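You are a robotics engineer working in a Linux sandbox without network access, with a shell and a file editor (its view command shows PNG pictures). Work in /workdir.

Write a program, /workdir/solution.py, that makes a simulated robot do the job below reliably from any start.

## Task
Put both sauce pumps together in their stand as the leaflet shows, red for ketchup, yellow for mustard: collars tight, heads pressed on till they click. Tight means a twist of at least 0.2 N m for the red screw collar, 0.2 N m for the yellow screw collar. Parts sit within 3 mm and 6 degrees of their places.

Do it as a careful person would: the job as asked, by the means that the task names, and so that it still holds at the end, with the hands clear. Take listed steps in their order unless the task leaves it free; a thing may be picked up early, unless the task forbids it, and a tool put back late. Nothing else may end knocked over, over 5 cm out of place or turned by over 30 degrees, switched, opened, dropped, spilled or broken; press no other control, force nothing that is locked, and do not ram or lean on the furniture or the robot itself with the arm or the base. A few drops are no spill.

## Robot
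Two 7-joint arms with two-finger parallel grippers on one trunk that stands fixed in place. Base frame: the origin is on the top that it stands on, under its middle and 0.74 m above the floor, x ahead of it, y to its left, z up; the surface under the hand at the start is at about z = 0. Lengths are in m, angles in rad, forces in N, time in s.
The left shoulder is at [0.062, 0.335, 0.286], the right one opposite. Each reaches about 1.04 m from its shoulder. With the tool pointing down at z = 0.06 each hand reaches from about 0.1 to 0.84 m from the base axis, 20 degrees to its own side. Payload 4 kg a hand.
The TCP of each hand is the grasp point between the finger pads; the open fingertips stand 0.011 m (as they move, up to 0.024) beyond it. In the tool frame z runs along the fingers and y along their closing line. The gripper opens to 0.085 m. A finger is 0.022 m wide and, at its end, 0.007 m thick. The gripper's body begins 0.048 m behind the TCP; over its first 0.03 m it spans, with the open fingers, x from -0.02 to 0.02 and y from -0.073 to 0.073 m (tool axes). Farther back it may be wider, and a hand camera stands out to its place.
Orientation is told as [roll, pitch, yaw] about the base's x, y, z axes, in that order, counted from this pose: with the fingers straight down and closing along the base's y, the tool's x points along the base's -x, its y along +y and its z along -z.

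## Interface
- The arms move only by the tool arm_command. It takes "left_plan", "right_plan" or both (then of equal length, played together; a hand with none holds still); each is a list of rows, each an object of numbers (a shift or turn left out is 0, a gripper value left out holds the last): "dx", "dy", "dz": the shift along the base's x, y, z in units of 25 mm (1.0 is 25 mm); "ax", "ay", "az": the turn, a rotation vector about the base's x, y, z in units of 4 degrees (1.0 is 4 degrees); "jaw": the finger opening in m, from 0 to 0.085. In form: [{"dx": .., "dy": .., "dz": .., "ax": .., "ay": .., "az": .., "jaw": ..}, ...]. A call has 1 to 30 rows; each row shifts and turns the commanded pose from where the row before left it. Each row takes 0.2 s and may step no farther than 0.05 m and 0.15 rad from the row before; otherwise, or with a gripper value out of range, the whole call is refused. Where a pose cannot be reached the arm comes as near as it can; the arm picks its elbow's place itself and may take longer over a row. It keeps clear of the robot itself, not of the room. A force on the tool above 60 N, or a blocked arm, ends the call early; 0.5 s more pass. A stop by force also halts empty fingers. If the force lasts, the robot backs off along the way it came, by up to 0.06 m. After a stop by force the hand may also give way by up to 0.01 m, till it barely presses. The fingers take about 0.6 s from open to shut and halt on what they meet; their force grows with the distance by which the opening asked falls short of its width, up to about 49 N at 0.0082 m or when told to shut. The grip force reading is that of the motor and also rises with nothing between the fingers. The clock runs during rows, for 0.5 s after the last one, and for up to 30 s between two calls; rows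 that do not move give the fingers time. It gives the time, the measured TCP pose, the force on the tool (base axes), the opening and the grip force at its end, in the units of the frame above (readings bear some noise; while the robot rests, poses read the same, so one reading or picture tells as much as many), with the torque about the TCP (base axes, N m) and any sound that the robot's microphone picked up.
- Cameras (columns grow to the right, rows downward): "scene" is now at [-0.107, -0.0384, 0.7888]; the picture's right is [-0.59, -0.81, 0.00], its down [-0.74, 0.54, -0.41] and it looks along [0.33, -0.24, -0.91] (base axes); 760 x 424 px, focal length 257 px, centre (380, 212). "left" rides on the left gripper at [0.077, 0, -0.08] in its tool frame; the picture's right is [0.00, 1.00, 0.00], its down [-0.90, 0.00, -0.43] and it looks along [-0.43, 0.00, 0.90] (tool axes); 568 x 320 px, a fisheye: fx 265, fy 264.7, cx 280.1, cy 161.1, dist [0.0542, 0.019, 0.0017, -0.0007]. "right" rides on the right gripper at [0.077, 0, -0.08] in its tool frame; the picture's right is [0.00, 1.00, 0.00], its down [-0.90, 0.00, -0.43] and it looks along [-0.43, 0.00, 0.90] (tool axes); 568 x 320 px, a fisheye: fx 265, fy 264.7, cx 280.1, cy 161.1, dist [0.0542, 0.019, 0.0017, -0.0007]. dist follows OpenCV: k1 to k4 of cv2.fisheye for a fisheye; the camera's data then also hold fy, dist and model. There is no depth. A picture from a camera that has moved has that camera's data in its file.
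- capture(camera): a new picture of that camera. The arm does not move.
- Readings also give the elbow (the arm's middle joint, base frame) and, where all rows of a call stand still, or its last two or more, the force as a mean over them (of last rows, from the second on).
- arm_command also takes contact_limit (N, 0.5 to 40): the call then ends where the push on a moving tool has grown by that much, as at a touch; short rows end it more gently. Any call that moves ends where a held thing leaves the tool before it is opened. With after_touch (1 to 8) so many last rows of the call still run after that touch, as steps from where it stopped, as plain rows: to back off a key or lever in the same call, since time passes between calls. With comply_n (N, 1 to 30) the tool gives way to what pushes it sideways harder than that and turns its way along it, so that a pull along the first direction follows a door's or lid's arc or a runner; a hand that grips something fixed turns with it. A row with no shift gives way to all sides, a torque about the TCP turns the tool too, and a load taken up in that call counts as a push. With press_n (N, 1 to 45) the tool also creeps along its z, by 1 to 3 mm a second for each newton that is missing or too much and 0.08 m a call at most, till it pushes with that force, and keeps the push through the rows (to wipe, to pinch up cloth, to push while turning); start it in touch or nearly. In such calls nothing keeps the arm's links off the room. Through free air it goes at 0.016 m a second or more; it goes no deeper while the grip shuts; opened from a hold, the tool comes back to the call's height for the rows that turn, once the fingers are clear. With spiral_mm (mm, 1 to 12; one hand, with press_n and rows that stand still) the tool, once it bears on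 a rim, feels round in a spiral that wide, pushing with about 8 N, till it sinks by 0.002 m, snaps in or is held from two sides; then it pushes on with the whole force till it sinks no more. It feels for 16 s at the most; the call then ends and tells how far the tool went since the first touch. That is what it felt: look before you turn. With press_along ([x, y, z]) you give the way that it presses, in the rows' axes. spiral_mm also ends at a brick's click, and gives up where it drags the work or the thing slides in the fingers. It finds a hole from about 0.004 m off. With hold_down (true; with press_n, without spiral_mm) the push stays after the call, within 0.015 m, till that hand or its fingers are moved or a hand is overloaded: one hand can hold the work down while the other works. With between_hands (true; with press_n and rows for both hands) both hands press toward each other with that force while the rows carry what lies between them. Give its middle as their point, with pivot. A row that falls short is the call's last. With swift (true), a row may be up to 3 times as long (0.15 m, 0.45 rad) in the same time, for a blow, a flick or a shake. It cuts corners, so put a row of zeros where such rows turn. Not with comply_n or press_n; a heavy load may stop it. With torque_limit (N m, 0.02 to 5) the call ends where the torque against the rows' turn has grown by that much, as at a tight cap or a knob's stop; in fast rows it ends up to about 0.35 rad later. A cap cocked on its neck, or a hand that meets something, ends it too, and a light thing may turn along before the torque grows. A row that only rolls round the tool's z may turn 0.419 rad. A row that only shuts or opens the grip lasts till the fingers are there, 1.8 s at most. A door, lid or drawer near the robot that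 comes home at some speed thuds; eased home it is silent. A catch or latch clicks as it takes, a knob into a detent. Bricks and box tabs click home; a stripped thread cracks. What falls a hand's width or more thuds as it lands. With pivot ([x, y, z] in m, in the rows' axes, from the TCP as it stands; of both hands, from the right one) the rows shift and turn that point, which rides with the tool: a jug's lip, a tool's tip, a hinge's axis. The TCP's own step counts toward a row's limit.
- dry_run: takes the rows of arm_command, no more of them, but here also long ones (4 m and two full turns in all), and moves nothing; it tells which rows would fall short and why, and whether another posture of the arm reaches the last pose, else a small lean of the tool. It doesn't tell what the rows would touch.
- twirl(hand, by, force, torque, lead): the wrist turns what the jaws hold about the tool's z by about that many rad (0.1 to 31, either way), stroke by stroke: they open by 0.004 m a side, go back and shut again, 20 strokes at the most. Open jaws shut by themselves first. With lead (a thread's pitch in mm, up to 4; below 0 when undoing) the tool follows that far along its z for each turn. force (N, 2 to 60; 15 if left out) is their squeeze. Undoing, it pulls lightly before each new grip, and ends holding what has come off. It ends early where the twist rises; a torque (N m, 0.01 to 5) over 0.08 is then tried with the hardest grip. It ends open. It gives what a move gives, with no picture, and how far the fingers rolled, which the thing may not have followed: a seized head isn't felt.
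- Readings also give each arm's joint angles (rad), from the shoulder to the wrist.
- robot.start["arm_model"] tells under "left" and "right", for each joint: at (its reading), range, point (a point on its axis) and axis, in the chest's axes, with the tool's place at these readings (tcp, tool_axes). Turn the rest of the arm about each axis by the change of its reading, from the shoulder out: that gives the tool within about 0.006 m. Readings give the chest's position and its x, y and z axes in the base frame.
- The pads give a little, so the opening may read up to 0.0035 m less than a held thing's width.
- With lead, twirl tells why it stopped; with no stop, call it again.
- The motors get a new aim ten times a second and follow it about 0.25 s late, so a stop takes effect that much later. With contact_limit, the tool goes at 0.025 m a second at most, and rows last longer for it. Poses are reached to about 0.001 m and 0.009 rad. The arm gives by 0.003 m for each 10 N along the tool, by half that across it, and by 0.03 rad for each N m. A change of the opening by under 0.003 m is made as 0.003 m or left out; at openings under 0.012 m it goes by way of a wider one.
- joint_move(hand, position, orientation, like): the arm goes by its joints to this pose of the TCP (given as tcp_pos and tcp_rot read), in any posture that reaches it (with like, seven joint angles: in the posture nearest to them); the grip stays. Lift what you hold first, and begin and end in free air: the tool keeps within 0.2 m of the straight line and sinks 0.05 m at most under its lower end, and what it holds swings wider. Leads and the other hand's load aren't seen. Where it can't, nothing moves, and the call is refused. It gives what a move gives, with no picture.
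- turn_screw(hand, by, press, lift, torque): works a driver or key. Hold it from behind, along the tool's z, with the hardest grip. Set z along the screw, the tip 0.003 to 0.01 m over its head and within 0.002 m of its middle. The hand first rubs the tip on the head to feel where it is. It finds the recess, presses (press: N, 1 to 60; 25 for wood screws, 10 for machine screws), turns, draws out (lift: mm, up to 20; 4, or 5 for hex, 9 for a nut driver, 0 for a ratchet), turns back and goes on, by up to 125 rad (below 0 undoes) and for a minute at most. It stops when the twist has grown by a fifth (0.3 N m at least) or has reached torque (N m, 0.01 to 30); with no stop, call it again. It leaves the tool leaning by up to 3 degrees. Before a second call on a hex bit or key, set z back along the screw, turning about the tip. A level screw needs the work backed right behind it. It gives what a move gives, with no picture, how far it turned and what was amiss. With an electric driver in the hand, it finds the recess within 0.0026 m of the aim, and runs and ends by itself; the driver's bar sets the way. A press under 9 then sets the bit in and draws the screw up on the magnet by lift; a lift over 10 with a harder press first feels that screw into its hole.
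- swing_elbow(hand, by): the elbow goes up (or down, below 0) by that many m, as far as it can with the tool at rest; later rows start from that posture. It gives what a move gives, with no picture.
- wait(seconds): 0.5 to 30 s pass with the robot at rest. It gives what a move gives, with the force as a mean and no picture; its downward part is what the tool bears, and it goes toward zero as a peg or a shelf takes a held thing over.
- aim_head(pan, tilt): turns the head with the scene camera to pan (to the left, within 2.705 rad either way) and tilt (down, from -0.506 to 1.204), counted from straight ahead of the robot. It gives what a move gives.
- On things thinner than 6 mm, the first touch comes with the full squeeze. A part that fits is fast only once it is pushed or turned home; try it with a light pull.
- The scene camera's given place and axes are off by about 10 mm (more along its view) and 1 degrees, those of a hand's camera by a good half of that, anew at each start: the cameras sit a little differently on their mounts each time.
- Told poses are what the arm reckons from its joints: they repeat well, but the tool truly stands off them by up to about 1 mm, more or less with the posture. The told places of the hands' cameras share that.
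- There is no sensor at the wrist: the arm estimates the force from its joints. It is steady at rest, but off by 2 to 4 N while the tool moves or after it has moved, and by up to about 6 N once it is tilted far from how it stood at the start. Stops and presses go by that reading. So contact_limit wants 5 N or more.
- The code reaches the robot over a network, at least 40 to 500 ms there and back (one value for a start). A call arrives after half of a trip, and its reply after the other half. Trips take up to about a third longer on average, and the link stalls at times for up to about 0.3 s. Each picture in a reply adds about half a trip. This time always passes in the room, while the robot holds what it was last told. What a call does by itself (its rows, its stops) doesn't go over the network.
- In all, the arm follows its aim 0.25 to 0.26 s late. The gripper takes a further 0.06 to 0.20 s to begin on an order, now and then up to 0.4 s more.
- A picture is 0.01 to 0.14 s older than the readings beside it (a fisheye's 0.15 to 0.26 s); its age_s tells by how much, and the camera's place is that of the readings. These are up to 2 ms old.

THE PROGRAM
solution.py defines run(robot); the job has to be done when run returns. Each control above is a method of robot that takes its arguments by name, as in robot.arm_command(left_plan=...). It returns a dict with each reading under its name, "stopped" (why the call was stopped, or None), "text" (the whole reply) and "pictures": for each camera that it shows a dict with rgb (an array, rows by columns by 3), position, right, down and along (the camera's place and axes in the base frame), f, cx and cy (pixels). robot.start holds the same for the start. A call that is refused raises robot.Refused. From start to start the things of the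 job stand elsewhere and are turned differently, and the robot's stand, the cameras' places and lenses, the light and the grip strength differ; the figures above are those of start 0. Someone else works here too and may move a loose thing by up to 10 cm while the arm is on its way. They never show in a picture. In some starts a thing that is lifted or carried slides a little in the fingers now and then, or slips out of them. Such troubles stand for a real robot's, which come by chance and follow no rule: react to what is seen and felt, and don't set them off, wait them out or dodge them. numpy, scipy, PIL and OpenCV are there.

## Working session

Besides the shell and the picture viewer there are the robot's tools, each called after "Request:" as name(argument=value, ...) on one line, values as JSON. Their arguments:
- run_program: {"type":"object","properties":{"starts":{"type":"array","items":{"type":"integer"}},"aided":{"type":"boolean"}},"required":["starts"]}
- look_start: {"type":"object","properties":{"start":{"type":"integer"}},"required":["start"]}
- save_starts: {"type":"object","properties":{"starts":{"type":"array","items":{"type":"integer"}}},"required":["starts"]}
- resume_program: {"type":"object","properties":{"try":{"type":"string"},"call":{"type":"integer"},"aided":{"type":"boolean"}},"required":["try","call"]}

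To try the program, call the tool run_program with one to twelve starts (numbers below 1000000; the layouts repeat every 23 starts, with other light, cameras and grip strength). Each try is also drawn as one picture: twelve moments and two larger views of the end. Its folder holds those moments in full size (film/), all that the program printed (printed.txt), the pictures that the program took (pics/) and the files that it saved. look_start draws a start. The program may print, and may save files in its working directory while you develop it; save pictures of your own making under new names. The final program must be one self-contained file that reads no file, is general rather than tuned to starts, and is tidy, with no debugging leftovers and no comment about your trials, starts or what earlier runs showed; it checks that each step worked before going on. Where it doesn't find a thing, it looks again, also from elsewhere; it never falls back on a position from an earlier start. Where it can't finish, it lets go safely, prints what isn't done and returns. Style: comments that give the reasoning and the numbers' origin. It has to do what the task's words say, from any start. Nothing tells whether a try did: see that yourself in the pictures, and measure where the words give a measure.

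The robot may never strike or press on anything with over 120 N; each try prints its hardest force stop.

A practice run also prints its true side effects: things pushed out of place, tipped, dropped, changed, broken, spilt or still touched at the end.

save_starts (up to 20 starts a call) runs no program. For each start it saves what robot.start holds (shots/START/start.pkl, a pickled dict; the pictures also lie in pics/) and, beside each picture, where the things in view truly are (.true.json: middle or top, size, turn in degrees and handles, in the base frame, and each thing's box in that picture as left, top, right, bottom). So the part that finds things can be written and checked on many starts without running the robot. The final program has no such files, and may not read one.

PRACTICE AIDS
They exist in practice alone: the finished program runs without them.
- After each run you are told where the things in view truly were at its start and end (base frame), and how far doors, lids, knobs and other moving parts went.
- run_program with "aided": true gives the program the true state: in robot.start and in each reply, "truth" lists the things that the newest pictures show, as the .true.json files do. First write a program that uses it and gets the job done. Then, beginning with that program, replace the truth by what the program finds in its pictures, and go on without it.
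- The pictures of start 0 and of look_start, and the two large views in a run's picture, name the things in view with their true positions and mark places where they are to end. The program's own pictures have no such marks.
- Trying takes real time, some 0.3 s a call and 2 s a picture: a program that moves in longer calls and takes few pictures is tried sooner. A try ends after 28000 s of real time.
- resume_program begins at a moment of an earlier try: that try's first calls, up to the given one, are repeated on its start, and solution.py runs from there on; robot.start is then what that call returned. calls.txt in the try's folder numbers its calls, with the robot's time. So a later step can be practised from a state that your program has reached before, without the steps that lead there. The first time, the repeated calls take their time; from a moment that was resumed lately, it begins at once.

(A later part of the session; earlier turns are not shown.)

```bash
cd /workdir && cat src/40_arm.py src/50_fit.py
```

```text
# ---------------------------------------------------------------- the arm's kinematics and bulk

OPEN = 0.085
CAMERA = Pose((0.077, 0, -0.08), orthonormal(np.transpose([[0, 1, 0], [-0.9, 0, -0.43], [-0.43, 0, 0.9]])))
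UPPER_ARM_AND_FOREARM = 0.735  # shoulder to wrist, from the arm model
WRIST_TO_TCP = 0.31
WRIST = np.array([(0, 0, -WRIST_TO_TCP * share, 0.05) for share in (0.75, 0.88, 1)])  # its spheres, in the tool frame
LIMIT_MARGIN = 0.15  # nearer a joint limit the robot swings its elbow to escape it


def fingertip(gap):
    """How far the tips stand beyond the TCP. The fingers ride on 57.5 mm links: 11 mm open, 24 mm shut."""
    return 0.0112 + np.sqrt(0.0575 ** 2 - (gap / 2 - 0.0057) ** 2) - 0.044


@functools.lru_cache(maxsize=None)
def gripper_balls(gap_mm):
    """The gripper with its cameras as spheres: rows of x, y, z, radius in the tool frame."""
    y, tip = gap_mm / 2, fingertip(gap_mm * MM) / MM
    knuckle, driver = (y + 25, tip - 52), (52 + 0.12 * gap_mm, -70 - 0.2 * gap_mm)
    links = [((-7, 0, 7), (y + 4, tip - 4), (y + 4, tip - 35), 4),  # pad
             ((-4, 4), (y + 9, tip - 11), (y + 10, tip - 35), 5),  # its backing
             ((-6, 6), (y + 10, tip - 45), knuckle, 9),
             ((-5, 5), knuckle, driver, 10),
             ((-12, 12), (y + 11, tip - 52), (15, -82), 8)]
    balls = [(x, side * along[0], along[1], radius)
             for xs, a, b, radius in links for x in xs for side in (-1, 1)
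             for along in np.linspace(a, b, int(np.hypot(*np.subtract(a, b)) / radius / 1.3) + 2)]
    balls += [(0, side * 18, -73, 26) for side in (-1, 1)]  # palm
    balls += [(0, 0, z, 41) for z in (-105, -130, -160, -190)]
    balls += [(85, 0, -97, 30), (55, 0, -115, 25)]  # the hand camera and its bracket
    balls += [(55, y, -165, 26) for y in (-28, 0, 28)]  # the wrist's own camera housing
    return np.array(balls) * MM


def gripper(gap):
    return gripper_balls(round(min(gap, OPEN) / MM))


class Arm:
    """Kinematics from the model that the robot tells at the start. All calls take batches of postures."""

    def __init__(self, start, name):
        model = start["arm_model"][name]
        chest = Pose(start["chest position"], orthonormal(np.transpose(start["chest axes"])))
        self.zero = np.array(model["at"])
        self.low, self.high = np.transpose(model["range"]) + [[LIMIT_MARGIN], [-LIMIT_MARGIN]]
        self.points, self.axes = chest(model["point"]), unit(model["axis"]) @ chest.R.T
        self.tool = chest @ Pose(model["tcp"], orthonormal(np.transpose(model["tool_axes"])))
        self.shoulder = np.append(self.points[0, :2], self.points[1, 2])
        # Random postures, looked up by where they put the wrist and the tool, seed the solver.
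        library = np.random.default_rng(0).uniform(self.low, self.high, (120000, 7))
        p, R, joints, _ = self.forward(library)
        usable = (joints[:, 3, 2] > joints[:, [1, 5], 2].mean(1)) & (R[:, 2, 2] < 0.4) & (p[:, 2] < 0.6)
        self.library = library[usable]
        self.index = cKDTree(self._key(p[usable], R[usable]))

    @staticmethod
    def _key(p, R):
        return np.hstack([p - WRIST_TO_TCP * R[:, :, 2], 0.25 * R[:, :, 2], 0.08 * R[:, :, 0]])

    def forward(self, q):
        """The TCP's position and axes, and a point on each joint with the joint's axis."""
        q = np.atleast_2d(q) - self.zero
        R, shift = np.tile(np.eye(3), (len(q), 1, 1)), np.zeros((len(q), 3))
        points, axes = np.empty((2, len(q), 7, 3))
        for i, (point, axis) in enumerate(zip(self.points, self.axes)):
            points[:, i], axes[:, i] = R @ point + shift, R @ axis
            cross, angle = np.cross(np.eye(3), axis), q[:, i, None, None]
            R = R @ (np.eye(3) + np.sin(angle) * cross + (1 - np.cos(angle)) * (cross @ cross))
            shift = points[:, i] - R @ point
        return R @ self.tool.p + shift, R @ self.tool.R, points, axes

    def pose(self, q):
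        p, R, _, _ = self.forward(q)
        return Pose(p[0], R[0])

    def link_balls(self, q):
        """Spheres along the links from the shoulder to the gripper, as (postures, spheres, 4)."""
        _, _, joints, _ = self.forward(q)
        centres = [joints[:, a] + share * (joints[:, b] - joints[:, a])
                   for a, b, n in ((1, 3, 9), (3, 5, 7), (5, 6, 4)) for share in np.arange(n) / n]
        radii = np.repeat([0.065, 0.055, 0.05], [10, 7, 3])  # the joints' housings bulge sideways
        return np.dstack([np.stack(centres, 1), np.tile(radii, (len(joints), 1))])

    def solve(self, p, R, q, rounds, near=None):
        """Damped least squares. With `near`, the spare freedom lifts the elbow and stays near that posture."""
        for k in range(rounds + 1):
            p1, R1, points, axes = self.forward(q)
            error = np.hstack([p - p1, 0.3 * turn_vector(R @ R1.transpose(0, 2, 1))])
            if k == rounds:
                return q, np.linalg.norm(error, axis=1)
            jacobian = np.dstack([np.cross(axes, p1[:, None] - points), 0.3 * axes])
            inverse = jacobian @ np.linalg.inv(jacobian.transpose(0, 2, 1) @ jacobian + 1e-4 * np.eye(6))
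            step = (inverse @ error[..., None])[..., 0]
            if near is not None and k < rounds - 5:
                wish = 0.1 * (near - q).clip(-1, 1)
                wish[:, :3] += 4 * np.cross(axes[:, :3], points[:, 3:4] - points[:, :3])[..., 2]
                wish += 2 * ((self.low + 0.25 - q).clip(0) - (q - self.high + 0.25).clip(0))
                step += wish - (inverse @ (jacobian.transpose(0, 2, 1) @ wish[..., None]))[..., 0]
            step *= np.minimum(1, 0.4 / np.abs(step).max(1).clip(1e-9))[:, None]
            q = (q + step).clip(self.low, self.high)

    def spans(self, pose):
        """A quick test that rules out poses beyond the arm's length."""
        return np.linalg.norm(pose.p - WRIST_TO_TCP * pose.axis - self.shoulder) < UPPER_ARM_AND_FOREARM - 0.003

    def postures(self, poses, near, seeds=10):
        """For each pose its postures as (cost, joint angles), the best first."""
        if not poses:
            return []
        p, R = np.array([pose.p for pose in poses]), np.array([pose.R for pose in poses])
        q = self.library[self.index.query(self._key(p, R), seeds)[1]]
        q[:, 0] = near
        q, error = self.solve(p.repeat(seeds, 0), R.repeat(seeds, 0), q.reshape(-1, 7), 24, near)
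        _, _, joints, _ = self.forward(q)
        # The cost is about the seconds of travel, with more for a low elbow and for cramped joints.
        reach = unit(joints[:, 5] - self.shoulder)
        elbow = joints[:, 3] - self.shoulder
        sideways = 1 - unit(elbow - reach * (elbow * reach).sum(1)[:, None])[:, 2]
        cramped = (0.2 - np.minimum(q - self.low, self.high - q)).clip(0).sum(1)
        cost = 2 * np.abs(q - near).max(1) + 0.5 * np.abs(q - near).sum(1) + 6 * sideways + 20 * cramped
        cost[error > 3e-4] = np.inf
        found = []
        for costs, angles in zip(cost.reshape(-1, seeds), q.reshape(-1, seeds, 7)):
            found.append([])
            for i in np.argsort(costs)[:np.isfinite(costs).sum()]:
                if all(np.abs(angles[i] - other).max() > 0.3 for _, other in found[-1]):
                    found[-1].append((costs[i], angles[i]))
        return found

    def follow(self, q, poses):
        """The postures that straight rows through these poses lead to; None where they would fall short."""
        path = [q]
        for pose in poses:
            start = self.pose(path[-1])
            n = int(np.dot(start.apart(pose), (1 / 0.02, 1 / 0.1))) + 1
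            for between in (start.towards(pose, (k + 1) / n) for k in range(n)):
                q, error = self.solve(between.p[None], between.R[None], path[-1][None], 3)
                if error[0] > 1e-3 or np.abs(q[0] - path[-1]).max() > 0.35:
                    return None
                path.append(q[0])


# ---------------------------------------------------------------- fitting shapes to the edges in pictures

CHROMA = {"red": np.array([1.0, -1.0, 0.0]), "yellow": np.array([0.3, 0.7, -1.0]), "blue": np.array([-3.0, 1.0, 2.0])}


def has_colour(rgb, colour):
    """Ratios of the channels, which hold in light and in shade."""
    r, g, b = np.moveaxis(np.asarray(rgb, np.float32) + 4, -1, 0)
    if colour == "red":
        return (r > 1.35 * g) & (g < 1.35 * b) & (r > g + 14)
    if colour == "yellow":
        return (g > 1.27 * b) & (r > 0.95 * g) & (r < 1.5 * g) & (g > b + 14)
    if colour == "blue":
        return (b > 1.08 * r) & (g > 1.05 * r) & (b < 1.15 * g)  # the board is a pale blue
    return ~(has_colour(rgb, "red") | has_colour(rgb, "yellow"))


def visible_edges(thing, view, others):
    """A thing's edge points that the view shows: points, pixels, outward picture normals, and two flags.

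    `lit`: an end face lies inside the edge. `inner`: 2 where the thing itself lies outside it, too; 1 where another
    of its colour may.
    """
    eye, size = view.pose.p, view.pixel_size(thing.middle)
    step = MM * round(min(max(2.5 * size, thing.kind.radius / 25), 0.012) / MM + 0.5)
    found = [solid.edges(thing.pose.local(eye), step) for solid in thing.kind.solids]
    points, tangents, normals, lit = map(np.concatenate, zip(*found))
    points, tangents, normals = thing.pose(points), tangents @ thing.pose.R.T, normals @ thing.pose.R.T
    pixels = view.project(points)
    keep = np.unique((pixels / 2).round() @ [1, 1e4], return_index=True)[1]  # an edge seen end-on counts for little
    keep = keep[view.shows(pixels[keep])]
    if len(keep):
        sight = unit(thing.middle - eye)
        for other in [thing, *others]:
            offset = other.middle - eye
            if np.linalg.norm(np.cross(offset, sight)) < other.kind.radius + 1.5 * thing.kind.radius:
                keep = keep[other.crossed(points[keep], eye) < 0.0004]
    points, pixels = points[keep], pixels[keep]
    across = unit(view.project(points + 1e-4 * tangents[keep]) - pixels)[:, ::-1] * [-1, 1]
    across *= np.sign(((view.project(points + 1e-3 * normals[keep]) - pixels) * across).sum(1) + 1e-9)[:, None]
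    beyond = eye + 2 * view.rays(pixels + 1.5 * across)
    inner = 2 * (thing.crossed(beyond, eye) > 0)
    for other in others:
        if other.colour == thing.colour in SAUCES and np.linalg.norm(other.middle - thing.middle) < 0.12:
            inner = np.maximum(inner, other.crossed(beyond, eye) > 0)
    # An inner edge that runs close beside a coloured outline is lost in it.
    clear = (inner < 2) | (thing.colour not in CHROMA) | (thing.crossed(eye + 2 * view.rays(pixels + 3.5 * across), eye) > 0)
    return points[clear], pixels[clear], across[clear], lit[keep][clear], inner[clear]


def find_edges(view, colour, pixels, across, lit, inner, reach):
    """Search up to `reach` pixels along each normal. Returns the offset of the edge and its clarity, 0 to 1."""
    offsets = np.arange(-reach - 2.5, reach + 2.6, 0.5)
    along = across[:, ::-1] * [-1, 1]
    line = pixels[:, None] + offsets[:, None] * across[:, None]
    image = view.glitter if colour == "wire" else view.smooth
    left, right = sample(image, line + along[:, None]), sample(image, line - along[:, None])
    profile = (left + right) / 2
    fall = profile[:, 2:-4] - profile[:, 4:-2]  # inside less outside, a pixel apart
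    strength = np.linalg.norm(fall, axis=2) / np.sqrt(3)
    allowed = has_colour(profile[:, :-6], colour)
    if colour in CHROMA:
        # A coloured outline is where the colour ends; shadows beside it have none.
        strength = np.where(inner[:, None], strength, (fall @ CHROMA[colour]).clip(0) + 0.25 * strength)
        allowed &= has_colour(profile[:, 6:], colour) | (inner < 2)[:, None]
    else:
        # The light comes from above, so the top of a thin wall is brighter than what lies beside it.
        allowed &= (fall.sum(2) > 0) | ~(lit | (colour == "wire"))[:, None]
    before, middle, after = strength[:, :-2], strength[:, 1:-1], strength[:, 2:]
    offsets = offsets[4:-4]
    merit = np.sqrt(middle) * np.exp(-(1.3 * offsets / reach) ** 2)
    merit *= (middle > before) & (middle >= after) & allowed[:, 1:-1]
    best = np.arange(len(pixels)), merit.argmax(1)
    before, middle, after = before[best], middle[best], after[best]
    sideways = np.linalg.norm((left - right)[:, 4:-4][best], axis=1) / np.sqrt(12)
    clarity = ((middle - 2.5) / 5).clip(0, 1) * (1.5 - 2 * sideways / (middle + 1e-6)).clip(0, 1) * (merit[best] > 0)
    return offsets[best[1]] + (0.25 * (before - after) / (before - 2 * middle + after - 1e-6)).clip(-0.3, 0.3), clarity


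def match(thing, view, others, reach):
    """Edge points, how their picture offsets change as they shift, the offsets found, and their clarity."""
    found = [(np.zeros((0, 3)), np.zeros((0, 3)), np.zeros(0), np.zeros(0))]
    for piece in filter(view.faces, [thing, *thing.marks]):
        points, pixels, across, lit, inner = visible_edges(piece, view, others if piece is thing else [thing, *others])
        if len(points):
            moves = view.project(points[:, None] + 1e-5 * np.eye(3)) - pixels[:, None]
            found.append((points, (moves * across[:, None]).sum(2) / 1e-5,
                          *find_edges(view, piece.colour, pixels, across, lit, inner, reach)))
    return map(np.concatenate, zip(*found))


def support(thing, views, others=(), leeway=0.0007):
    """The share of a thing's visible edges that the pictures bear out, and the number of those edge points.

    An edge may lie off by a pixel or so and the `leeway`; the shapes are good to about 0.7 mm.
    """
    found = total = 0.0
    for view in views:
        slack = 0.8 + leeway / view.pixel_size(thing.middle)
        _, _, offsets, clarity = match(thing, view, others, max(2, round(slack)))
        found, total = found + (clarity * np.exp(-(offsets / slack) ** 4)).sum(), total + len(offsets)
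    return found / (total + 1), total


def spread(xy=0.0, z=0.0, tilt=0.0, yaw=0.0):
    """How far a pose may be off, in mm and degrees, as shifts and turns."""
    return np.array([xy * MM, xy * MM, z * MM, tilt * DEG, tilt * DEG, yaw * DEG]) + 1e-7


VIEW_SPREAD = spread(0.3, 0.3, 0.06, 0.06)  # a told pose is off by up to 1 mm, by posture


def fit(groups, views, others=(), reaches=(4, 2.5, 1.5, 1.5), mounts=None):
    """Gauss-Newton on edge offsets. Moves each group of things, given as (things, spread[, frame]), as one body.

    With `mounts` (camera: spread) the cameras' mounts are fitted as well.
    """
    mounts = mounts or {}
    spreads = np.concatenate([group[1] for group in groups] + [VIEW_SPREAD] * len(views) + list(mounts.values()))
    blocks = np.arange(len(spreads)).reshape(-1, 6)
    moved = np.zeros(len(spreads))
    everything = [thing for group in groups for thing in group[0]] + list(others)
    for reach in reaches:
        normal, right = np.diag(spreads ** -2.0), -moved * spreads ** -2.0
        frames = [group[2] if len(group) > 2 else Pose(group[0][0].middle) for group in groups]
        for (g, group), (v, view) in itertools.product(enumerate(groups), enumerate(views)):
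            for thing in group[0]:
                rest = [other for other in everything if other is not thing]
                points, gradient, offsets, clarity = match(thing, view, rest, reach)
                if not len(points):
                    continue
                by_thing, by_camera = (np.hstack([gradient @ f.R, np.cross(points - f.p, gradient) @ f.R])
                                       for f in (frames[g], view.pose))
                columns, parts = [g, len(groups) + v], [by_thing, -by_camera]
                if view.camera in mounts:
                    columns.append(len(groups) + len(views) + list(mounts).index(view.camera))
                    parts.append(-by_camera)
                jacobian, index = np.hstack(parts), blocks[columns].ravel()
                jitter = moved[blocks[len(groups) + v]]
                weight = clarity / (1 + ((offsets + by_camera @ jitter) / (0.3 * reach)) ** 2)
                weight /= 1 + weight.sum() / 25  # the points of one edge err alike, so many tell little more than few
                weight *= (thing.colour != "wire") * 1.5 + 0.5  # an edge is good to 0.7 px, a coil's to twice that
                normal[np.ix_(index, index)] += jacobian.T @ (weight[:, None] * jacobian)
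                right[index] += jacobian.T @ (weight * (offsets + by_camera @ jitter))
        step = spreads * np.linalg.solve(normal * np.outer(spreads, spreads), right * spreads)
        moved += step
        for group, frame, block in zip(groups, frames, step[blocks]):
            for thing in group[0]:
                thing.pose = thing.pose.turned(frame.R @ block[3:], frame.p).shifted(frame.R @ block[:3])
        for camera, block in zip(mounts, step[blocks[len(groups) + len(views):]]):
            camera.mount = camera.mount @ Pose(block[:3], turn(block[3:]))
            for view in views:
                view.pose = view.told @ view.camera.mount
```

```bash
cd /workdir && cat src/55_find.py
```

```text
# ---------------------------------------------------------------- finding things

GRID = 0.0025  # about one and a half pixels of a survey picture
TILE = 4  # the lens is worked out once for so many cells each way


def unexplained(view, known):
    """A copy of a view in which the edges and colours of things already known are masked, like the robot."""
    mask = cv2.erode(view.free, np.ones((5, 5)), borderValue=0)
    for thing in filter(view.faces, known):
        for piece in [thing, *thing.marks]:
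            for pixel in visible_edges(piece, view, ())[1].round().astype(int).tolist():
                cv2.circle(mask, pixel, 3, 0, -1)
            if piece.colour in SAUCES or piece.kind in (LEAFLET, MAST.kind):
                for solid in piece.kind.solids:
                    points = piece.pose(solid.skin(0.02))
                    pixels = view.project(points[view.pose.local(points)[:, 2] > 0]).astype(np.int32)
                    if len(pixels):
                        cv2.fillConvexPoly(mask, cv2.convexHull(pixels), 0)
    view = copy.copy(view)
    view.free = mask
    return view


def balance(camera, views):
    """Find the colour cast. The steel counter is grey; the floor and the paper are warmer, the boards few."""
    points = np.mgrid[0.1:0.7:0.01, -0.4:0.4:0.01, 0:1].reshape(3, -1).T
    pixels = [(view, view.project(points)) for view in views if view.camera is camera]
    rgb = np.vstack([sample(view.smooth, at[view.shows(at)]) for view, at in pixels])
    logs = np.log(rgb[(rgb.min(1) > 60) & (rgb.max(1) < 245) & has_colour(rgb, None)])
    logs -= logs.mean(1, keepdims=True)
    cool = np.argsort(logs[:, 2] - logs[:, 0])[int(0.55 * len(logs)):int(0.8 * len(logs))]
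    camera.gains = camera.gains * np.exp(-np.median(logs[cool], axis=0))


class Chart:
    """What several views say about level planes over a patch of the counter.

    A rim shows at the same place in all views only on the plane at its own height, so clutter at other
    heights (the floor, the leaflet's drawings) fades in the mean.
    """

    def __init__(self, views, low, high, known=(), blur=0.002):
        self.views, self.layers = [unexplained(view, known) for view in views], {}
        self.low, self.blur = np.array(low[:2]), blur
        self.shape = tuple(TILE * np.ceil((high[:2] - self.low) / GRID / TILE).astype(int)[::-1])

    def _sight(self, view, level):
        """The part of the grid that a view sees steeply enough, its pixels, and how far each counts."""
        height = view.pose.p[2] - level * MM
        corners = (view.pose.p[:2] - self.low + 1.6 * abs(height) * np.array([[-1], [1]])) / GRID / TILE
        (x0, y0), (x1, y1) = corners.clip([[0], [1]], np.array(self.shape[::-1]) // TILE - [[1], [0]]).astype(int)
        x1, y1 = max(x1, x0 + 1), max(y1, y0 + 1)
        cells = TILE * np.dstack(np.meshgrid(np.arange(x0, x1), np.arange(y0, y1))) + (TILE - 1) / 2
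        points = np.insert(self.low + GRID * cells, 2, level * MM, axis=2)
        steep = height / np.linalg.norm(points - view.pose.p, axis=2)
        coarse = np.dstack([view.project(points), (5 * (steep - 0.55)).clip(0, 1)]).astype(np.float32)
        fine = cv2.resize(coarse, None, fx=TILE, fy=TILE)
        pixels = np.ascontiguousarray(fine[..., :2])
        weight = fine[..., 2] * cv2.remap(view.free, pixels, None, cv2.INTER_LINEAR)
        return np.s_[TILE * y0:TILE * y1, TILE * x0:TILE * x1], pixels, weight

    def layer(self, what, level):
        """The share of views with a colour at each place. "edges" gives their direction, as cos and sin of twice it."""
        if (what, level) not in self.layers:
            total, seen = np.zeros((2, *self.shape), np.float32), np.full(self.shape, 0.3, np.float32)
            for view in self.views:
                part, pixels, weight = self._sight(view, level)
                if what == "edges":
                    grey = cv2.remap(view.grey, pixels, None, cv2.INTER_LINEAR)
                    gx, gy = (cv2.Sobel(grey, -1, *order, scale=1 / 8) for order in ((1, 0), (0, 1)))
                    gain = weight / (gx * gx + gy * gy + 6 ** 2)  # a step of 12 grey levels counts half
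                    values = gain * (gx * gx - gy * gy), gain * 2 * gx * gy
                else:
                    values = [weight * cv2.remap(view.coloured(what), pixels, None, cv2.INTER_LINEAR)]
                for plane, value in zip(total, values):
                    plane[part] += value
                seen[part] += weight
            self.layers[what, level] = [cv2.GaussianBlur(plane / seen, (0, 0), self.blur / GRID)
                                        for plane in total[:1 + (what == "edges")]]
        return self.layers[what, level]

    def score(self, probes, yaw):
        """How well a shape, given by points on its rims, fits at each place in this yaw."""
        total, R = np.zeros(self.shape, np.float32), turn(yaw * EZ)
        for colour, point, normal in probes:
            (x, y, z), (nx, ny, _) = R @ point, R @ normal
            level = 4 * round(z / 0.004)
            if colour is None:
                terms = zip(self.layer("edges", level), (0, 0), (nx * nx - ny * ny, 2 * nx * ny))
            else:  # the colour is to be there inside the rim, and gone outside it
                side = 0.001 + 1.2 * self.blur
                terms = zip([self.layer(colour, level)[0]] * 2, (-side, side), (1, -1))
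            for layer, side, weight in terms:
                i, j = round((y + side * ny) / GRID), round((x + side * nx) / GRID)
                into, out_of = (np.s_[max(-s * i, 0):self.shape[0] - max(s * i, 0),
                                      max(-s * j, 0):self.shape[1] - max(s * j, 0)] for s in (1, -1))
                cv2.scaleAdd(layer[out_of], weight / len(probes), total[into], total[into])
        return total

    def guesses(self, thing, rest, count):
        """The best places for a thing in one of its rest poses."""
        kind, probes = thing.kind, rim_probes(thing.at(rest))
        repeats = 1 if rest.lies else kind.symmetry
        yaws = np.arange(0, 2 * np.pi / repeats, 2.5 * self.blur / min(kind.radius, 0.08)) if repeats else [0.0]
        best, best_yaw = np.zeros((2, *self.shape), np.float32)
        for yaw in yaws:
            score = self.score(probes, yaw)
            if rest.lies:  # a long edge, such as the counter's, suits a lying thing all along its length
                length = (turn(yaw * EZ) @ rest.axis * kind.height / GRID)[1::-1].astype(int)
                score -= sum(np.roll(score, way * length, (0, 1)) for way in (-1, 1)).clip(0) / 2
            best_yaw[score > best], best = yaw, np.maximum(best, score)
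        peaks = (best == ndimage.maximum_filter(best, int(kind.radius / GRID))) & (best > 0.35 * best.max())
        cells = np.argwhere(peaks)[np.argsort(-best[peaks])[:count]]
        return [thing.at(Pose.flat(*self.low + GRID * np.array([j, i]), 0, best_yaw[i, j]) @ rest) for i, j in cells]


def rim_probes(thing, most=60):
    """Level edges as seen from straight above: (colour, point, outward normal)."""
    probes, eye = [], thing.middle + 10 * EZ + [0.01, 0.003, 0]
    for piece in thing.marks if thing.kind is LEAFLET else [thing]:
        found = [solid.edges(piece.pose.local(eye), 0.004) for solid in piece.kind.solids]
        points, tangents, normals, _ = map(np.concatenate, zip(*found))
        points, tangents, normals = piece.pose(points), tangents @ piece.pose.R.T, normals @ piece.pose.R.T
        normals = unit(normals * [1, 1, 0])
        keep = (np.abs(tangents[:, 2]) < 0.9) & (piece.crossed(points + 1e-4 * normals, eye) < 0.0004)
        if piece.colour in CHROMA:  # only the outline shows in a mask of the colour
            beside = points + 0.003 * normals
            keep &= (piece.crossed(beside, beside - 0.03 * EZ) == 0) & (piece.crossed(beside, eye) == 0)
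        probes += [(piece.colour, point, normal) for point, normal in zip(points[keep], normals[keep])]
    return [probes[i] for i in np.unique(np.linspace(0, len(probes) - 1, most).round().astype(int))]


def ground(points, known):
    """The height of the plate or board under each point, or of the counter."""
    height = np.zeros(len(points))
    for thing in known:
        if thing.kind in (STAND, *BOARDS):
            plate = thing.kind.solids[0]
            height[plate.distance(thing.pose.local(points) * [1, 1, 0]) <= 0] = plate.z1
    return height


def tees(known):
    return [Pose(board.pose(spot * MM)) for board, spot in on_boards(TEE, known)]


def overlap(thing, known):
    """How deep a thing would stick in the others; below 0, the gap to the nearest."""
    near = [other for other in known
            if np.linalg.norm(other.middle - thing.middle) < other.kind.radius + thing.kind.radius]
    return -min([min(a.distance(b.skin).min(), a.distance(b.pose(b.kind.core)).min() - 0.005)
                 for other in near for a, b in ((thing, other), (other, thing))], default=0.05)


def has_room(thing, known):
    """Whether a thing can be there at all. A collar's open skirt may hang over a plate's corner."""
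    plates = [other for other in known if other.kind in (STAND, *BOARDS)]
    if any(other.kind is thing.kind and np.linalg.norm(other.middle - thing.middle) < thing.kind.solids[0].a
           for other in known):
        return False
    return overlap(thing, plates) < 0.008 and overlap(thing, [other for other in known if other not in plates]) < 0.004


def settled(thing, known):
    """The thing in its nearest rest pose, on what lies under it."""
    up = thing.pose.R[2]
    if thing.kind.symmetry:
        ups = [pose.R[2] for rest in thing.kind.rests for pose in equivalents(rest, thing.kind)]
    else:
        ups = [np.sin(rest.tilt) * unit(up * [1, 1, 0]) + np.cos(rest.tilt) * EZ for rest in thing.kind.rests]
    up = max(ups, key=up.dot)
    pose = thing.pose.turned(turn_vector(turn_onto(thing.pose.R @ up, EZ)), thing.middle)
    skin = pose(thing.kind.skin)
    for tee in tees(known) if thing.kind is BALL else ():
        if np.linalg.norm((tee.p - pose.p)[:2]) < 0.007:
            return thing.at(pose.shifted((tee.p[2] - pose.p[2]) * EZ))
    return thing.at(pose.shifted(-(skin[:, 2] - ground(skin, known)).min() * EZ))


def measure(thing, views, known, reaches=(5, 4, 3, 2, 1.5)):
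    """Fit a loose thing. It is taken to rest flat, unless the pictures clearly show it leaning on something.

    Returns the thing as fitted, the share of its edges that are borne out, and their number.
    """
    views = [view for view in views if view.faces(thing)]

    def fitted(pose, slack):
        trial = thing.at(pose)
        fit([([trial], slack)], views, known, reaches)
        return trial, *support(trial, views, known)

    options = [fitted(settled(thing, known).pose, spread(5, 0.1, 0.1, 8))]
    flat, share, _ = options[0]
    if thing.kind is BARREL and flat.pose.lies and share > 0.3:  # only its few end edges place it lengthwise
        options += [fitted(flat.pose.shifted(way * flat.pose.axis), spread(5, 0.1, 0.1, 8)) for way in (-0.005, 0.005)]
    if thing.kind is JAR and flat.pose.lies and share > 0.3:  # only its inside tells its mouth from its bottom
        reverse = fitted(flat.pose.turned(np.pi * EZ, flat.middle), spread(5, 0.1, 0.1, 8))
        options += [reverse] * bool(reverse[1] > share + 0.08)
    best = max(options, key=lambda option: option[1])
    if overlap(thing, known) > -0.012:
        free, share, n = fitted(thing.pose.shifted(best[0].middle - flat.middle), spread(5, 2, 8, 8))
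        far, angle = free.pose.apart(settled(free, known).pose)
        if (far > 0.005 or angle > 3 * DEG) and overlap(free, known) > -0.004 and share > best[1] + 0.02:
            return free, share, n
    return best


def variants(guess, known):
    """A chart tells neither the ends of a long thing apart, nor whether a tall one leans on a bay's rim."""
    guess = settled(guess, known)
    yield guess
    if guess.kind in BOARDS:
        mirrored = Thing(BOARDS[guess.kind is BOARDS[0]], guess.pose, guess.colour)
        yield mirrored
        yield mirrored.at(guess.pose.turned(np.pi * EZ))
    if guess.kind in (STAND, *BOARDS) or guess.pose.lies and guess.kind is not SPRING:
        yield guess.at(guess.pose.turned(np.pi * EZ, guess.middle))
        if guess.kind is BARREL:  # it may be its body alone that suits the chart
            yield guess.at(guess.pose.turned(np.pi * EZ, guess.pose(0.08 * EZ)))
    elif guess.kind in (BARREL, PLUNGER) and overlap(guess, [thing for thing in known if thing.kind is STAND]) > -0.01:
        for heading in np.arange(6) * 60 * DEG:
            yield guess.at(guess.pose.turned(turn(heading * EZ) @ EX * 18 * DEG, guess.pose(guess.kind.height * EZ)))


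def identify(chart, wanted, known, count=1, likely=()):
    """Things like the wanted one that aren't known yet, the best first, as (support, thing).

    At the `likely` poses a faint sign of it is enough.
    """
    rests = wanted.kind.rests
    if wanted.kind in (BARREL, JAR):  # on a plate; a colour shows at any height, but edges only at their own
        rests = rests + [rest.shifted(0.009 * EZ) for rest in rests]
    guesses = [(guess, 0) for rest in rests for guess in chart.guesses(wanted, rest, count + 2)]
    options = []
    for guess, bonus in guesses + [(wanted.at(pose), 0.25) for pose in likely]:
        for thing in variants(guess, known):
            if overlap(thing, known) < 0.009:
                thing, share, n = measure(thing, chart.views, known)
                options.append((share * n / (n + 10) + bonus, thing))
    found = []
    for share, thing in sorted(options, key=lambda option: -option[0]):
        if has_room(thing, [*known, *(other for _, other in found)]):
            found.append((share, thing))
    return found


def shows_in_bore(kind, barrel, view):
    """Whether a picture taken straight down a barrel's bore shows a ball in it, or a spring."""
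    def rings(radii, z):
        circle = turn(np.outer(np.arange(36) * 10 * DEG, EZ)) @ EX
        return sample(view.grey, view.project(barrel.pose((np.multiply.outer(radii, circle) + z * EZ) * MM)))

    if kind is BALL:  # it is some 4 times as bright as the floor round it; the empty seat is darker than that floor
        return np.median(rings([1, 2, 3], 75)) > 1.5 * np.median(rings([7.5], 68))
    profiles = rings(np.arange(5, 11, 0.25), 108)  # the top coil is a bright ridge; a bare wall only brightens outward
    troughs = np.maximum(np.minimum.accumulate(profiles), np.minimum.accumulate(profiles[::-1])[::-1])
    return (profiles - troughs).max(0).mean() > 6
```

```bash
cd /workdir && cat src/60_hand.py
```

```text
# ---------------------------------------------------------------- moving

TRAVEL_ROOM = 0.02  # kept round the arm and its load on free moves
BLIND_HEIGHT = 0.28  # the leaflet's easel, the tallest thing on the counter, is 0.265 m high


class Trouble(Exception):
    """Something didn't go as planned; the caller looks again and tries anew."""


def row(start, end):
    """The row of arm_command that leads from one pose to another."""
    step = np.r_[(end.p - start.p) / 0.025, turn_vector(end.R @ start.R.T) / (4 * DEG)]
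    return dict(zip(("dx", "dy", "dz", "ax", "ay", "az"), step.tolist()))


class Cell:
    """The robot and what it knows of its surroundings."""

    def __init__(self, robot):
        self.robot, self.readings, self.heard = robot, robot.start, ""
        self.things = []
        self.floor = BLIND_HEIGHT  # nothing goes lower till the counter has been surveyed
        self.hands = [Hand(self, name) for name in HANDS]
        self.setbacks, self.rng = 0, np.random.default_rng(0)

    def waver(self, n):
        """Random costs that grow with the setbacks in a step, so that what has failed is tried another way."""
        return self.rng.uniform(0, min(3 * self.setbacks, 12), n)

    def call(self, name, **arguments):
        try:
            reply = getattr(self.robot, name)(**arguments)
        except self.robot.Refused as refusal:
            raise Trouble(f"{name} was refused: {refusal}") from None
        if "left_tcp_pos" in reply:
            self.readings = reply
        self.heard += str(reply.get("heard", ""))
        return reply

    def photograph(self, camera):
        self.call("wait", seconds=0.6)  # the arm settles, and a fisheye's picture is up to 0.26 s old
        bulk = []
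        for hand in self.hands:
            bulk += [placed(gripper(hand.gap), hand.pose),
                     hand.arm.link_balls(hand.joints)[0, :None if hand.camera is not camera else -4],
                     [[*hand.arm.shoulder[:2], z, 0.048] for z in np.arange(0.04, 0.3, 0.03)]]
        return View(self.call("capture", camera=camera.name)["pictures"][camera.name], camera, np.vstack(bulk))


class Hand:
    """One arm with its gripper and camera."""

    def __init__(self, cell, name):
        self.cell, self.name, self.arm = cell, name, Arm(cell.readings, name)
        self.camera = Camera(name)
        self.aim = self.pose  # rows count from the commanded pose, which is not told
        self.load, self.hold, self.width = None, None, 0.0  # the thing in the fingers, its pose in the tool frame
        self.parked = False
        self.base = Thing(Kind("base", [cylinder(96, 0, 340)]), Pose(self.arm.shoulder * [1, 1, 0]))

    # ---- readings

    def read(self, key):
        return np.array(self.cell.readings[f"{self.name}_{key}"])

    @property
    def pose(self):
        return Pose(self.read("tcp_pos"), Rotation.from_euler("xyz", self.read("tcp_rot")).as_matrix() @ TOOL_DOWN)

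    @property
    def joints(self):
        return self.read("joint angles")

    @property
    def gap(self):
        return float(self.read("finger_gap").clip(0, OPEN))

    @property
    def other(self):
        return self.cell.hands[self.cell.hands[0] is self]

    def remoteness(self, point):
        """How ill this hand suits for looking at a point, in metres; an arm that is out already is nearer."""
        return np.linalg.norm(self.arm.shoulder - point) + 0.15 * self.parked

    def look(self):
        return self.cell.photograph(self.camera)

    # ---- room

    def bulk(self, q):
        """The arm in this posture as an obstacle for the other one."""
        p, _, joints, _ = self.arm.forward(q)
        knots = np.vstack([joints[0, [1, 3, 5]], p]) / MM
        return Thing(Kind("arm", [rod(width, a - 30 * unit(b - a), b + 30 * unit(b - a))
                                  for width, a, b in zip((140, 130, 220), knots, knots[1:])]))

    def obstacles(self):
        return [MAST, self.other.base, self.other.bulk(self.other.joints), *self.cell.things]

    def tool_balls(self):
        """The gripper and its load as spheres in the tool frame."""
        return np.vstack([gripper(self.gap), *([self.load.at(self.hold).balls] if self.load else [])])

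    @property
    def sag(self):
        """How far the gripper or its load reaches below the TCP."""
        return -(self.tool_balls() @ np.r_[self.pose.R[2], -1]).min()

    def room(self, q, balls, obstacles, floor=None):
        """For each posture the room round the links and round these spheres, which ride with the tool."""
        p, R, joints, _ = self.arm.forward(q)
        links, tool = self.arm.link_balls(q)[:, 3:], carried(balls, p, R)
        floor = self.cell.floor if floor is None else floor
        room = clearance(np.hstack([links[:, 9:], tool]), [self.base, *obstacles], floor)
        room = np.minimum(room, clearance(links[:, :9], obstacles))
        shoulder, upper_arm = joints[:, 1:2], joints[:, 3:4] - joints[:, 1:2]
        offset = tool[..., :3] - shoulder
        share = ((offset * upper_arm).sum(-1) / (upper_arm ** 2).sum(-1)).clip(0, 1)
        to_upper_arm = np.linalg.norm(offset - share[..., None] * upper_arm, axis=-1) - tool[..., 3] - 0.07
        return np.minimum(room, to_upper_arm.min(1))

    # ---- free moves, by the joints

    def route(self, goal):
        """Postures that lead to the goal along clear straight lines in joint space: direct, or by a detour."""
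        start, balls, obstacles = self.joints, self.tool_balls(), self.obstacles()
        ends = np.array([start, goal])
        ends_p, ends_room = self.arm.forward(ends)[0], self.room(ends, balls, obstacles)

        def clear(a, b):
            path = np.linspace(a, b, int(np.abs(b - a).max() / 0.03) + 2)
            # An end that is tight itself asks for less, but the room has to grow away from it.
            away = np.linalg.norm(self.arm.forward(path)[0][:, None] - ends_p, axis=2)
            needed = np.minimum((ends_room - 0.003 + 0.1 * away).min(1), TRAVEL_ROOM)
            return (self.room(path, balls, obstacles) >= needed).all()

        def shifted(q, by):
            pose = self.arm.pose(q)
            return self.arm.solve(pose.p[None] + by, pose.R[None], q[None], 6)[0][0]

        def detours():
            yield []
            for away in (*np.outer((0.05, 0.1, 0.18, 0.28), EZ), (0.12, 0, 0.1), (0.25, 0, 0.1)):
                a, b = shifted(start, away), shifted(goal, away)
                yield from ([a], [b], [shifted((start + goal) / 2, away)], [a, b])
            # Two trees of clear ways grow from the ends till they meet.
            rng, trees = self.cell.rng, ([[start]], [[goal]])
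            for k in range(2000):
                mine, theirs = trees[k % 2], trees[1 - k % 2]
                aim = start + rng.random() * (goal - start) + rng.normal(0, rng.uniform(0.3, 1), 7)
                aim = aim.clip(self.arm.low, self.arm.high)
                way = min(mine, key=lambda way: np.linalg.norm(way[-1] - aim))
                q = way[-1] + (aim - way[-1]) * min(1, rng.uniform(0.1, 0.7) / np.abs(aim - way[-1]).max())
                if clear(way[-1], q):
                    mine.append(way + [q])
                    rest = min(theirs, key=lambda way: np.linalg.norm(way[-1] - q))
                    if clear(q, rest[-1]):
                        yield (way + [q] + rest[::-1])[::-1 if k % 2 else 1][1:-1]

        for vias in detours():
            knots = [start, *vias, goal]
            if all(clear(a, b) for a, b in zip(knots, knots[1:])):
                for k in range(len(knots) - 2, 0, -1):
                    if clear(knots[k - 1], knots[k + 1]):
                        del knots[k]
                return [q for a, b in zip(knots, knots[1:]) for q in self._legs(a, b)]
        raise Trouble(f"no clear way for the {self.name} arm")

    def _legs(self, a, b):
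        """Split a line till joint_move has no reason to leave it: it wants 0.2 m of bow and 0.05 m of sag at most."""
        p = self.arm.forward(np.linspace(a, b, 11))[0]
        bow = np.linalg.norm(p - np.linspace(p[0], p[-1], 11), axis=1).max()
        if bow < 0.14 and p[:, 2].min() > p[[0, -1], 2].min() - 0.03:
            return [b]
        return self._legs(a, (a + b) / 2) + self._legs((a + b) / 2, b)

    def travel(self, goal, pose=None):
        """Go to a posture; `pose` is the exact pose that it stands for."""
        legs, splits = self.route(goal), 0
        self.parked = False
        while legs:
            aim = pose if pose is not None and len(legs) == 1 else self.arm.pose(legs[0])
            try:
                reply = self.cell.call("joint_move", hand=self.name, position=aim.p.tolist(), like=legs[0].tolist(),
                                       orientation=roll_pitch_yaw(aim.R @ TOOL_DOWN))
            except Trouble:  # the robot finds no way of its own for so long a leg
                if splits == 3:
                    self.cell.setbacks += 1
                    raise
                legs, splits = [(self.joints + legs[0]) / 2, *legs], splits + 1
                continue
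            self.aim = self.pose if reply["stopped"] else aim
            self.check_load()
            if reply["stopped"]:
                raise Trouble(f"the {self.name} arm was stopped: {reply['stopped']}")
            del legs[0]

    def best_of(self, poses, extra_costs):
        """Of these poses the one that is cheapest to reach with room round it, as (posture, pose)."""
        extra_costs = extra_costs + self.cell.waver(len(poses))
        spanned = [i for i, pose in enumerate(poses) if self.arm.spans(pose)]
        options = [(cost + extra_costs[i], i, q)
                   for i, found in zip(spanned, self.arm.postures([poses[i] for i in spanned], self.joints, 6))
                   for cost, q in found]
        balls, obstacles = self.tool_balls(), self.obstacles()
        for _, i, q in sorted(options, key=lambda option: option[0]):
            if self.room(q[None], balls, obstacles)[0] >= TRAVEL_ROOM:
                return q, poses[i]
        raise Trouble(f"the {self.name} arm reaches none of the poses")

    def parking(self):
        """A posture high up and turned out to the arm's own side, with the elbow back, out of the other arm's way."""
        if self.parked:
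            return self.joints
        heading = np.sign(self.arm.shoulder[1]) * 55 * DEG
        spot = self.arm.shoulder + turn(heading * EZ) @ [0.42, 0, 0.16]
        poses = [Pose(spot, turn(heading * EZ) @ turn(-lean * EY) @ turn(yaw * EZ) @ TOOL_DOWN)
                 for lean in (0, 30 * DEG) for yaw in np.arange(8) * 45 * DEG]
        costs, postures = map(np.array, zip(*itertools.chain(*self.arm.postures(poses, self.joints, 6))))
        elbows = self.arm.forward(postures)[2][:, 3]
        return postures[np.argmin(costs + 20 * elbows[:, 0])]

    def park(self):
        if not self.parked:
            self.travel(self.parking())
            self.parked = True

    # ---- straight moves and the fingers

    def rows(self, rows, **guard):
        reply = self.cell.call("arm_command", **{f"{self.name}_plan": rows}, **guard)
        self.check_load()
        return reply

    def dropped(self):
        return self.gap < max(self.width - 0.004, self.width / 2)

    def check_load(self):
        if self.load and self.dropped():
            raise Trouble(f"the {self.load} slipped out of the fingers")

    def glide(self, pose, speed=0.1, jaw=None, **guard):
        """A straight move. Returns whether it got to its end; a stop that no guard asked for is trouble."""
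        start = self.aim
        far, angle = start.apart(pose)
        n = min(int(max(far / (0.2 * speed), angle / 0.1)) + 1, 30)  # a row lasts 0.2 s
        rows = [row(start, start.towards(pose, 1 / n))] * n
        self.aim = pose
        stopped = self.rows(rows + ([] if jaw is None else [{"jaw": float(jaw)}]), **guard)["stopped"]
        if stopped:  # a touch leaves the command on the line, as far along as the tool got; other stops, at the tool
            share = (self.pose.p - start.p) @ (pose.p - start.p) / max(far, MM) ** 2
            self.aim = start.towards(pose, share) if "row's line" in stopped else self.pose
            if not guard:
                raise Trouble(f"the {self.name} arm was stopped: {stopped}")
        return not stopped

    def push(self, force, rows=({},) * 3, **feeling):
        """Creep straight down till the tool pushes with this force; keep it up through the rows, unless stopped."""
        for k in range(0, len(rows), 30):
            if self.rows(list(rows[k:k + 30]), press_n=force, press_along=[0, 0, -1], **feeling)["stopped"]:
                break
        self.aim = self.pose

    def line_up(self, point, play=0.0):
        """Sideways, till the tool is within `play` of the upright line through a point."""
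        way = (point - self.pose.p) * [1, 1, 0]
        if np.linalg.norm(way) > play + 0.0006:
            self.glide(self.aim.shifted(way - play * unit(way)), 0.01)

    def settle(self, pose):
        """Go to a pose and make up for what the arm falls short by: its aims lie on a 1 mm grid, and its joints stick.

        Later moves count from where the tool then is, so they keep the correction.
        """
        self.glide(pose, 0.03)
        far, angle = pose.apart(self.pose)
        if far > 0.003 or angle > 1.5 * DEG:  # a stop has left the command elsewhere than reckoned
            self.aim = self.pose
            self.glide(pose, 0.03)
        for _ in range(2):
            error = pose.p - self.pose.p
            if np.hypot(*error[:2]) > 0.0006:
                self.glide(self.aim.shifted(0.8 * error * [1, 1, 0]))
        self.aim = Pose(self.pose.p, self.aim.R)

    def jaw(self, gap):
        if gap == 0 or abs(gap - self.gap) > 0.002:
            self.rows([{"jaw": float(min(gap, OPEN))}])


def camera_pose(target, direction, distance, roll=0.0):
    """The tool pose whose camera looks at the target along `direction`. At roll 0 it rides on the far side."""
    level = unit(direction * [1, 1, 0])
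    down = turn(roll * direction) @ unit(np.cross(direction, np.cross(-level - EZ, direction)))
    return Pose(target - distance * direction, np.transpose([np.cross(down, direction), down, direction])) \
        @ CAMERA.inverse()


def slant(heading, off_vertical):
    """A direction that points down, leaning toward a heading."""
    return turn(heading * EZ) @ [np.sin(off_vertical), 0, -np.cos(off_vertical)]
```

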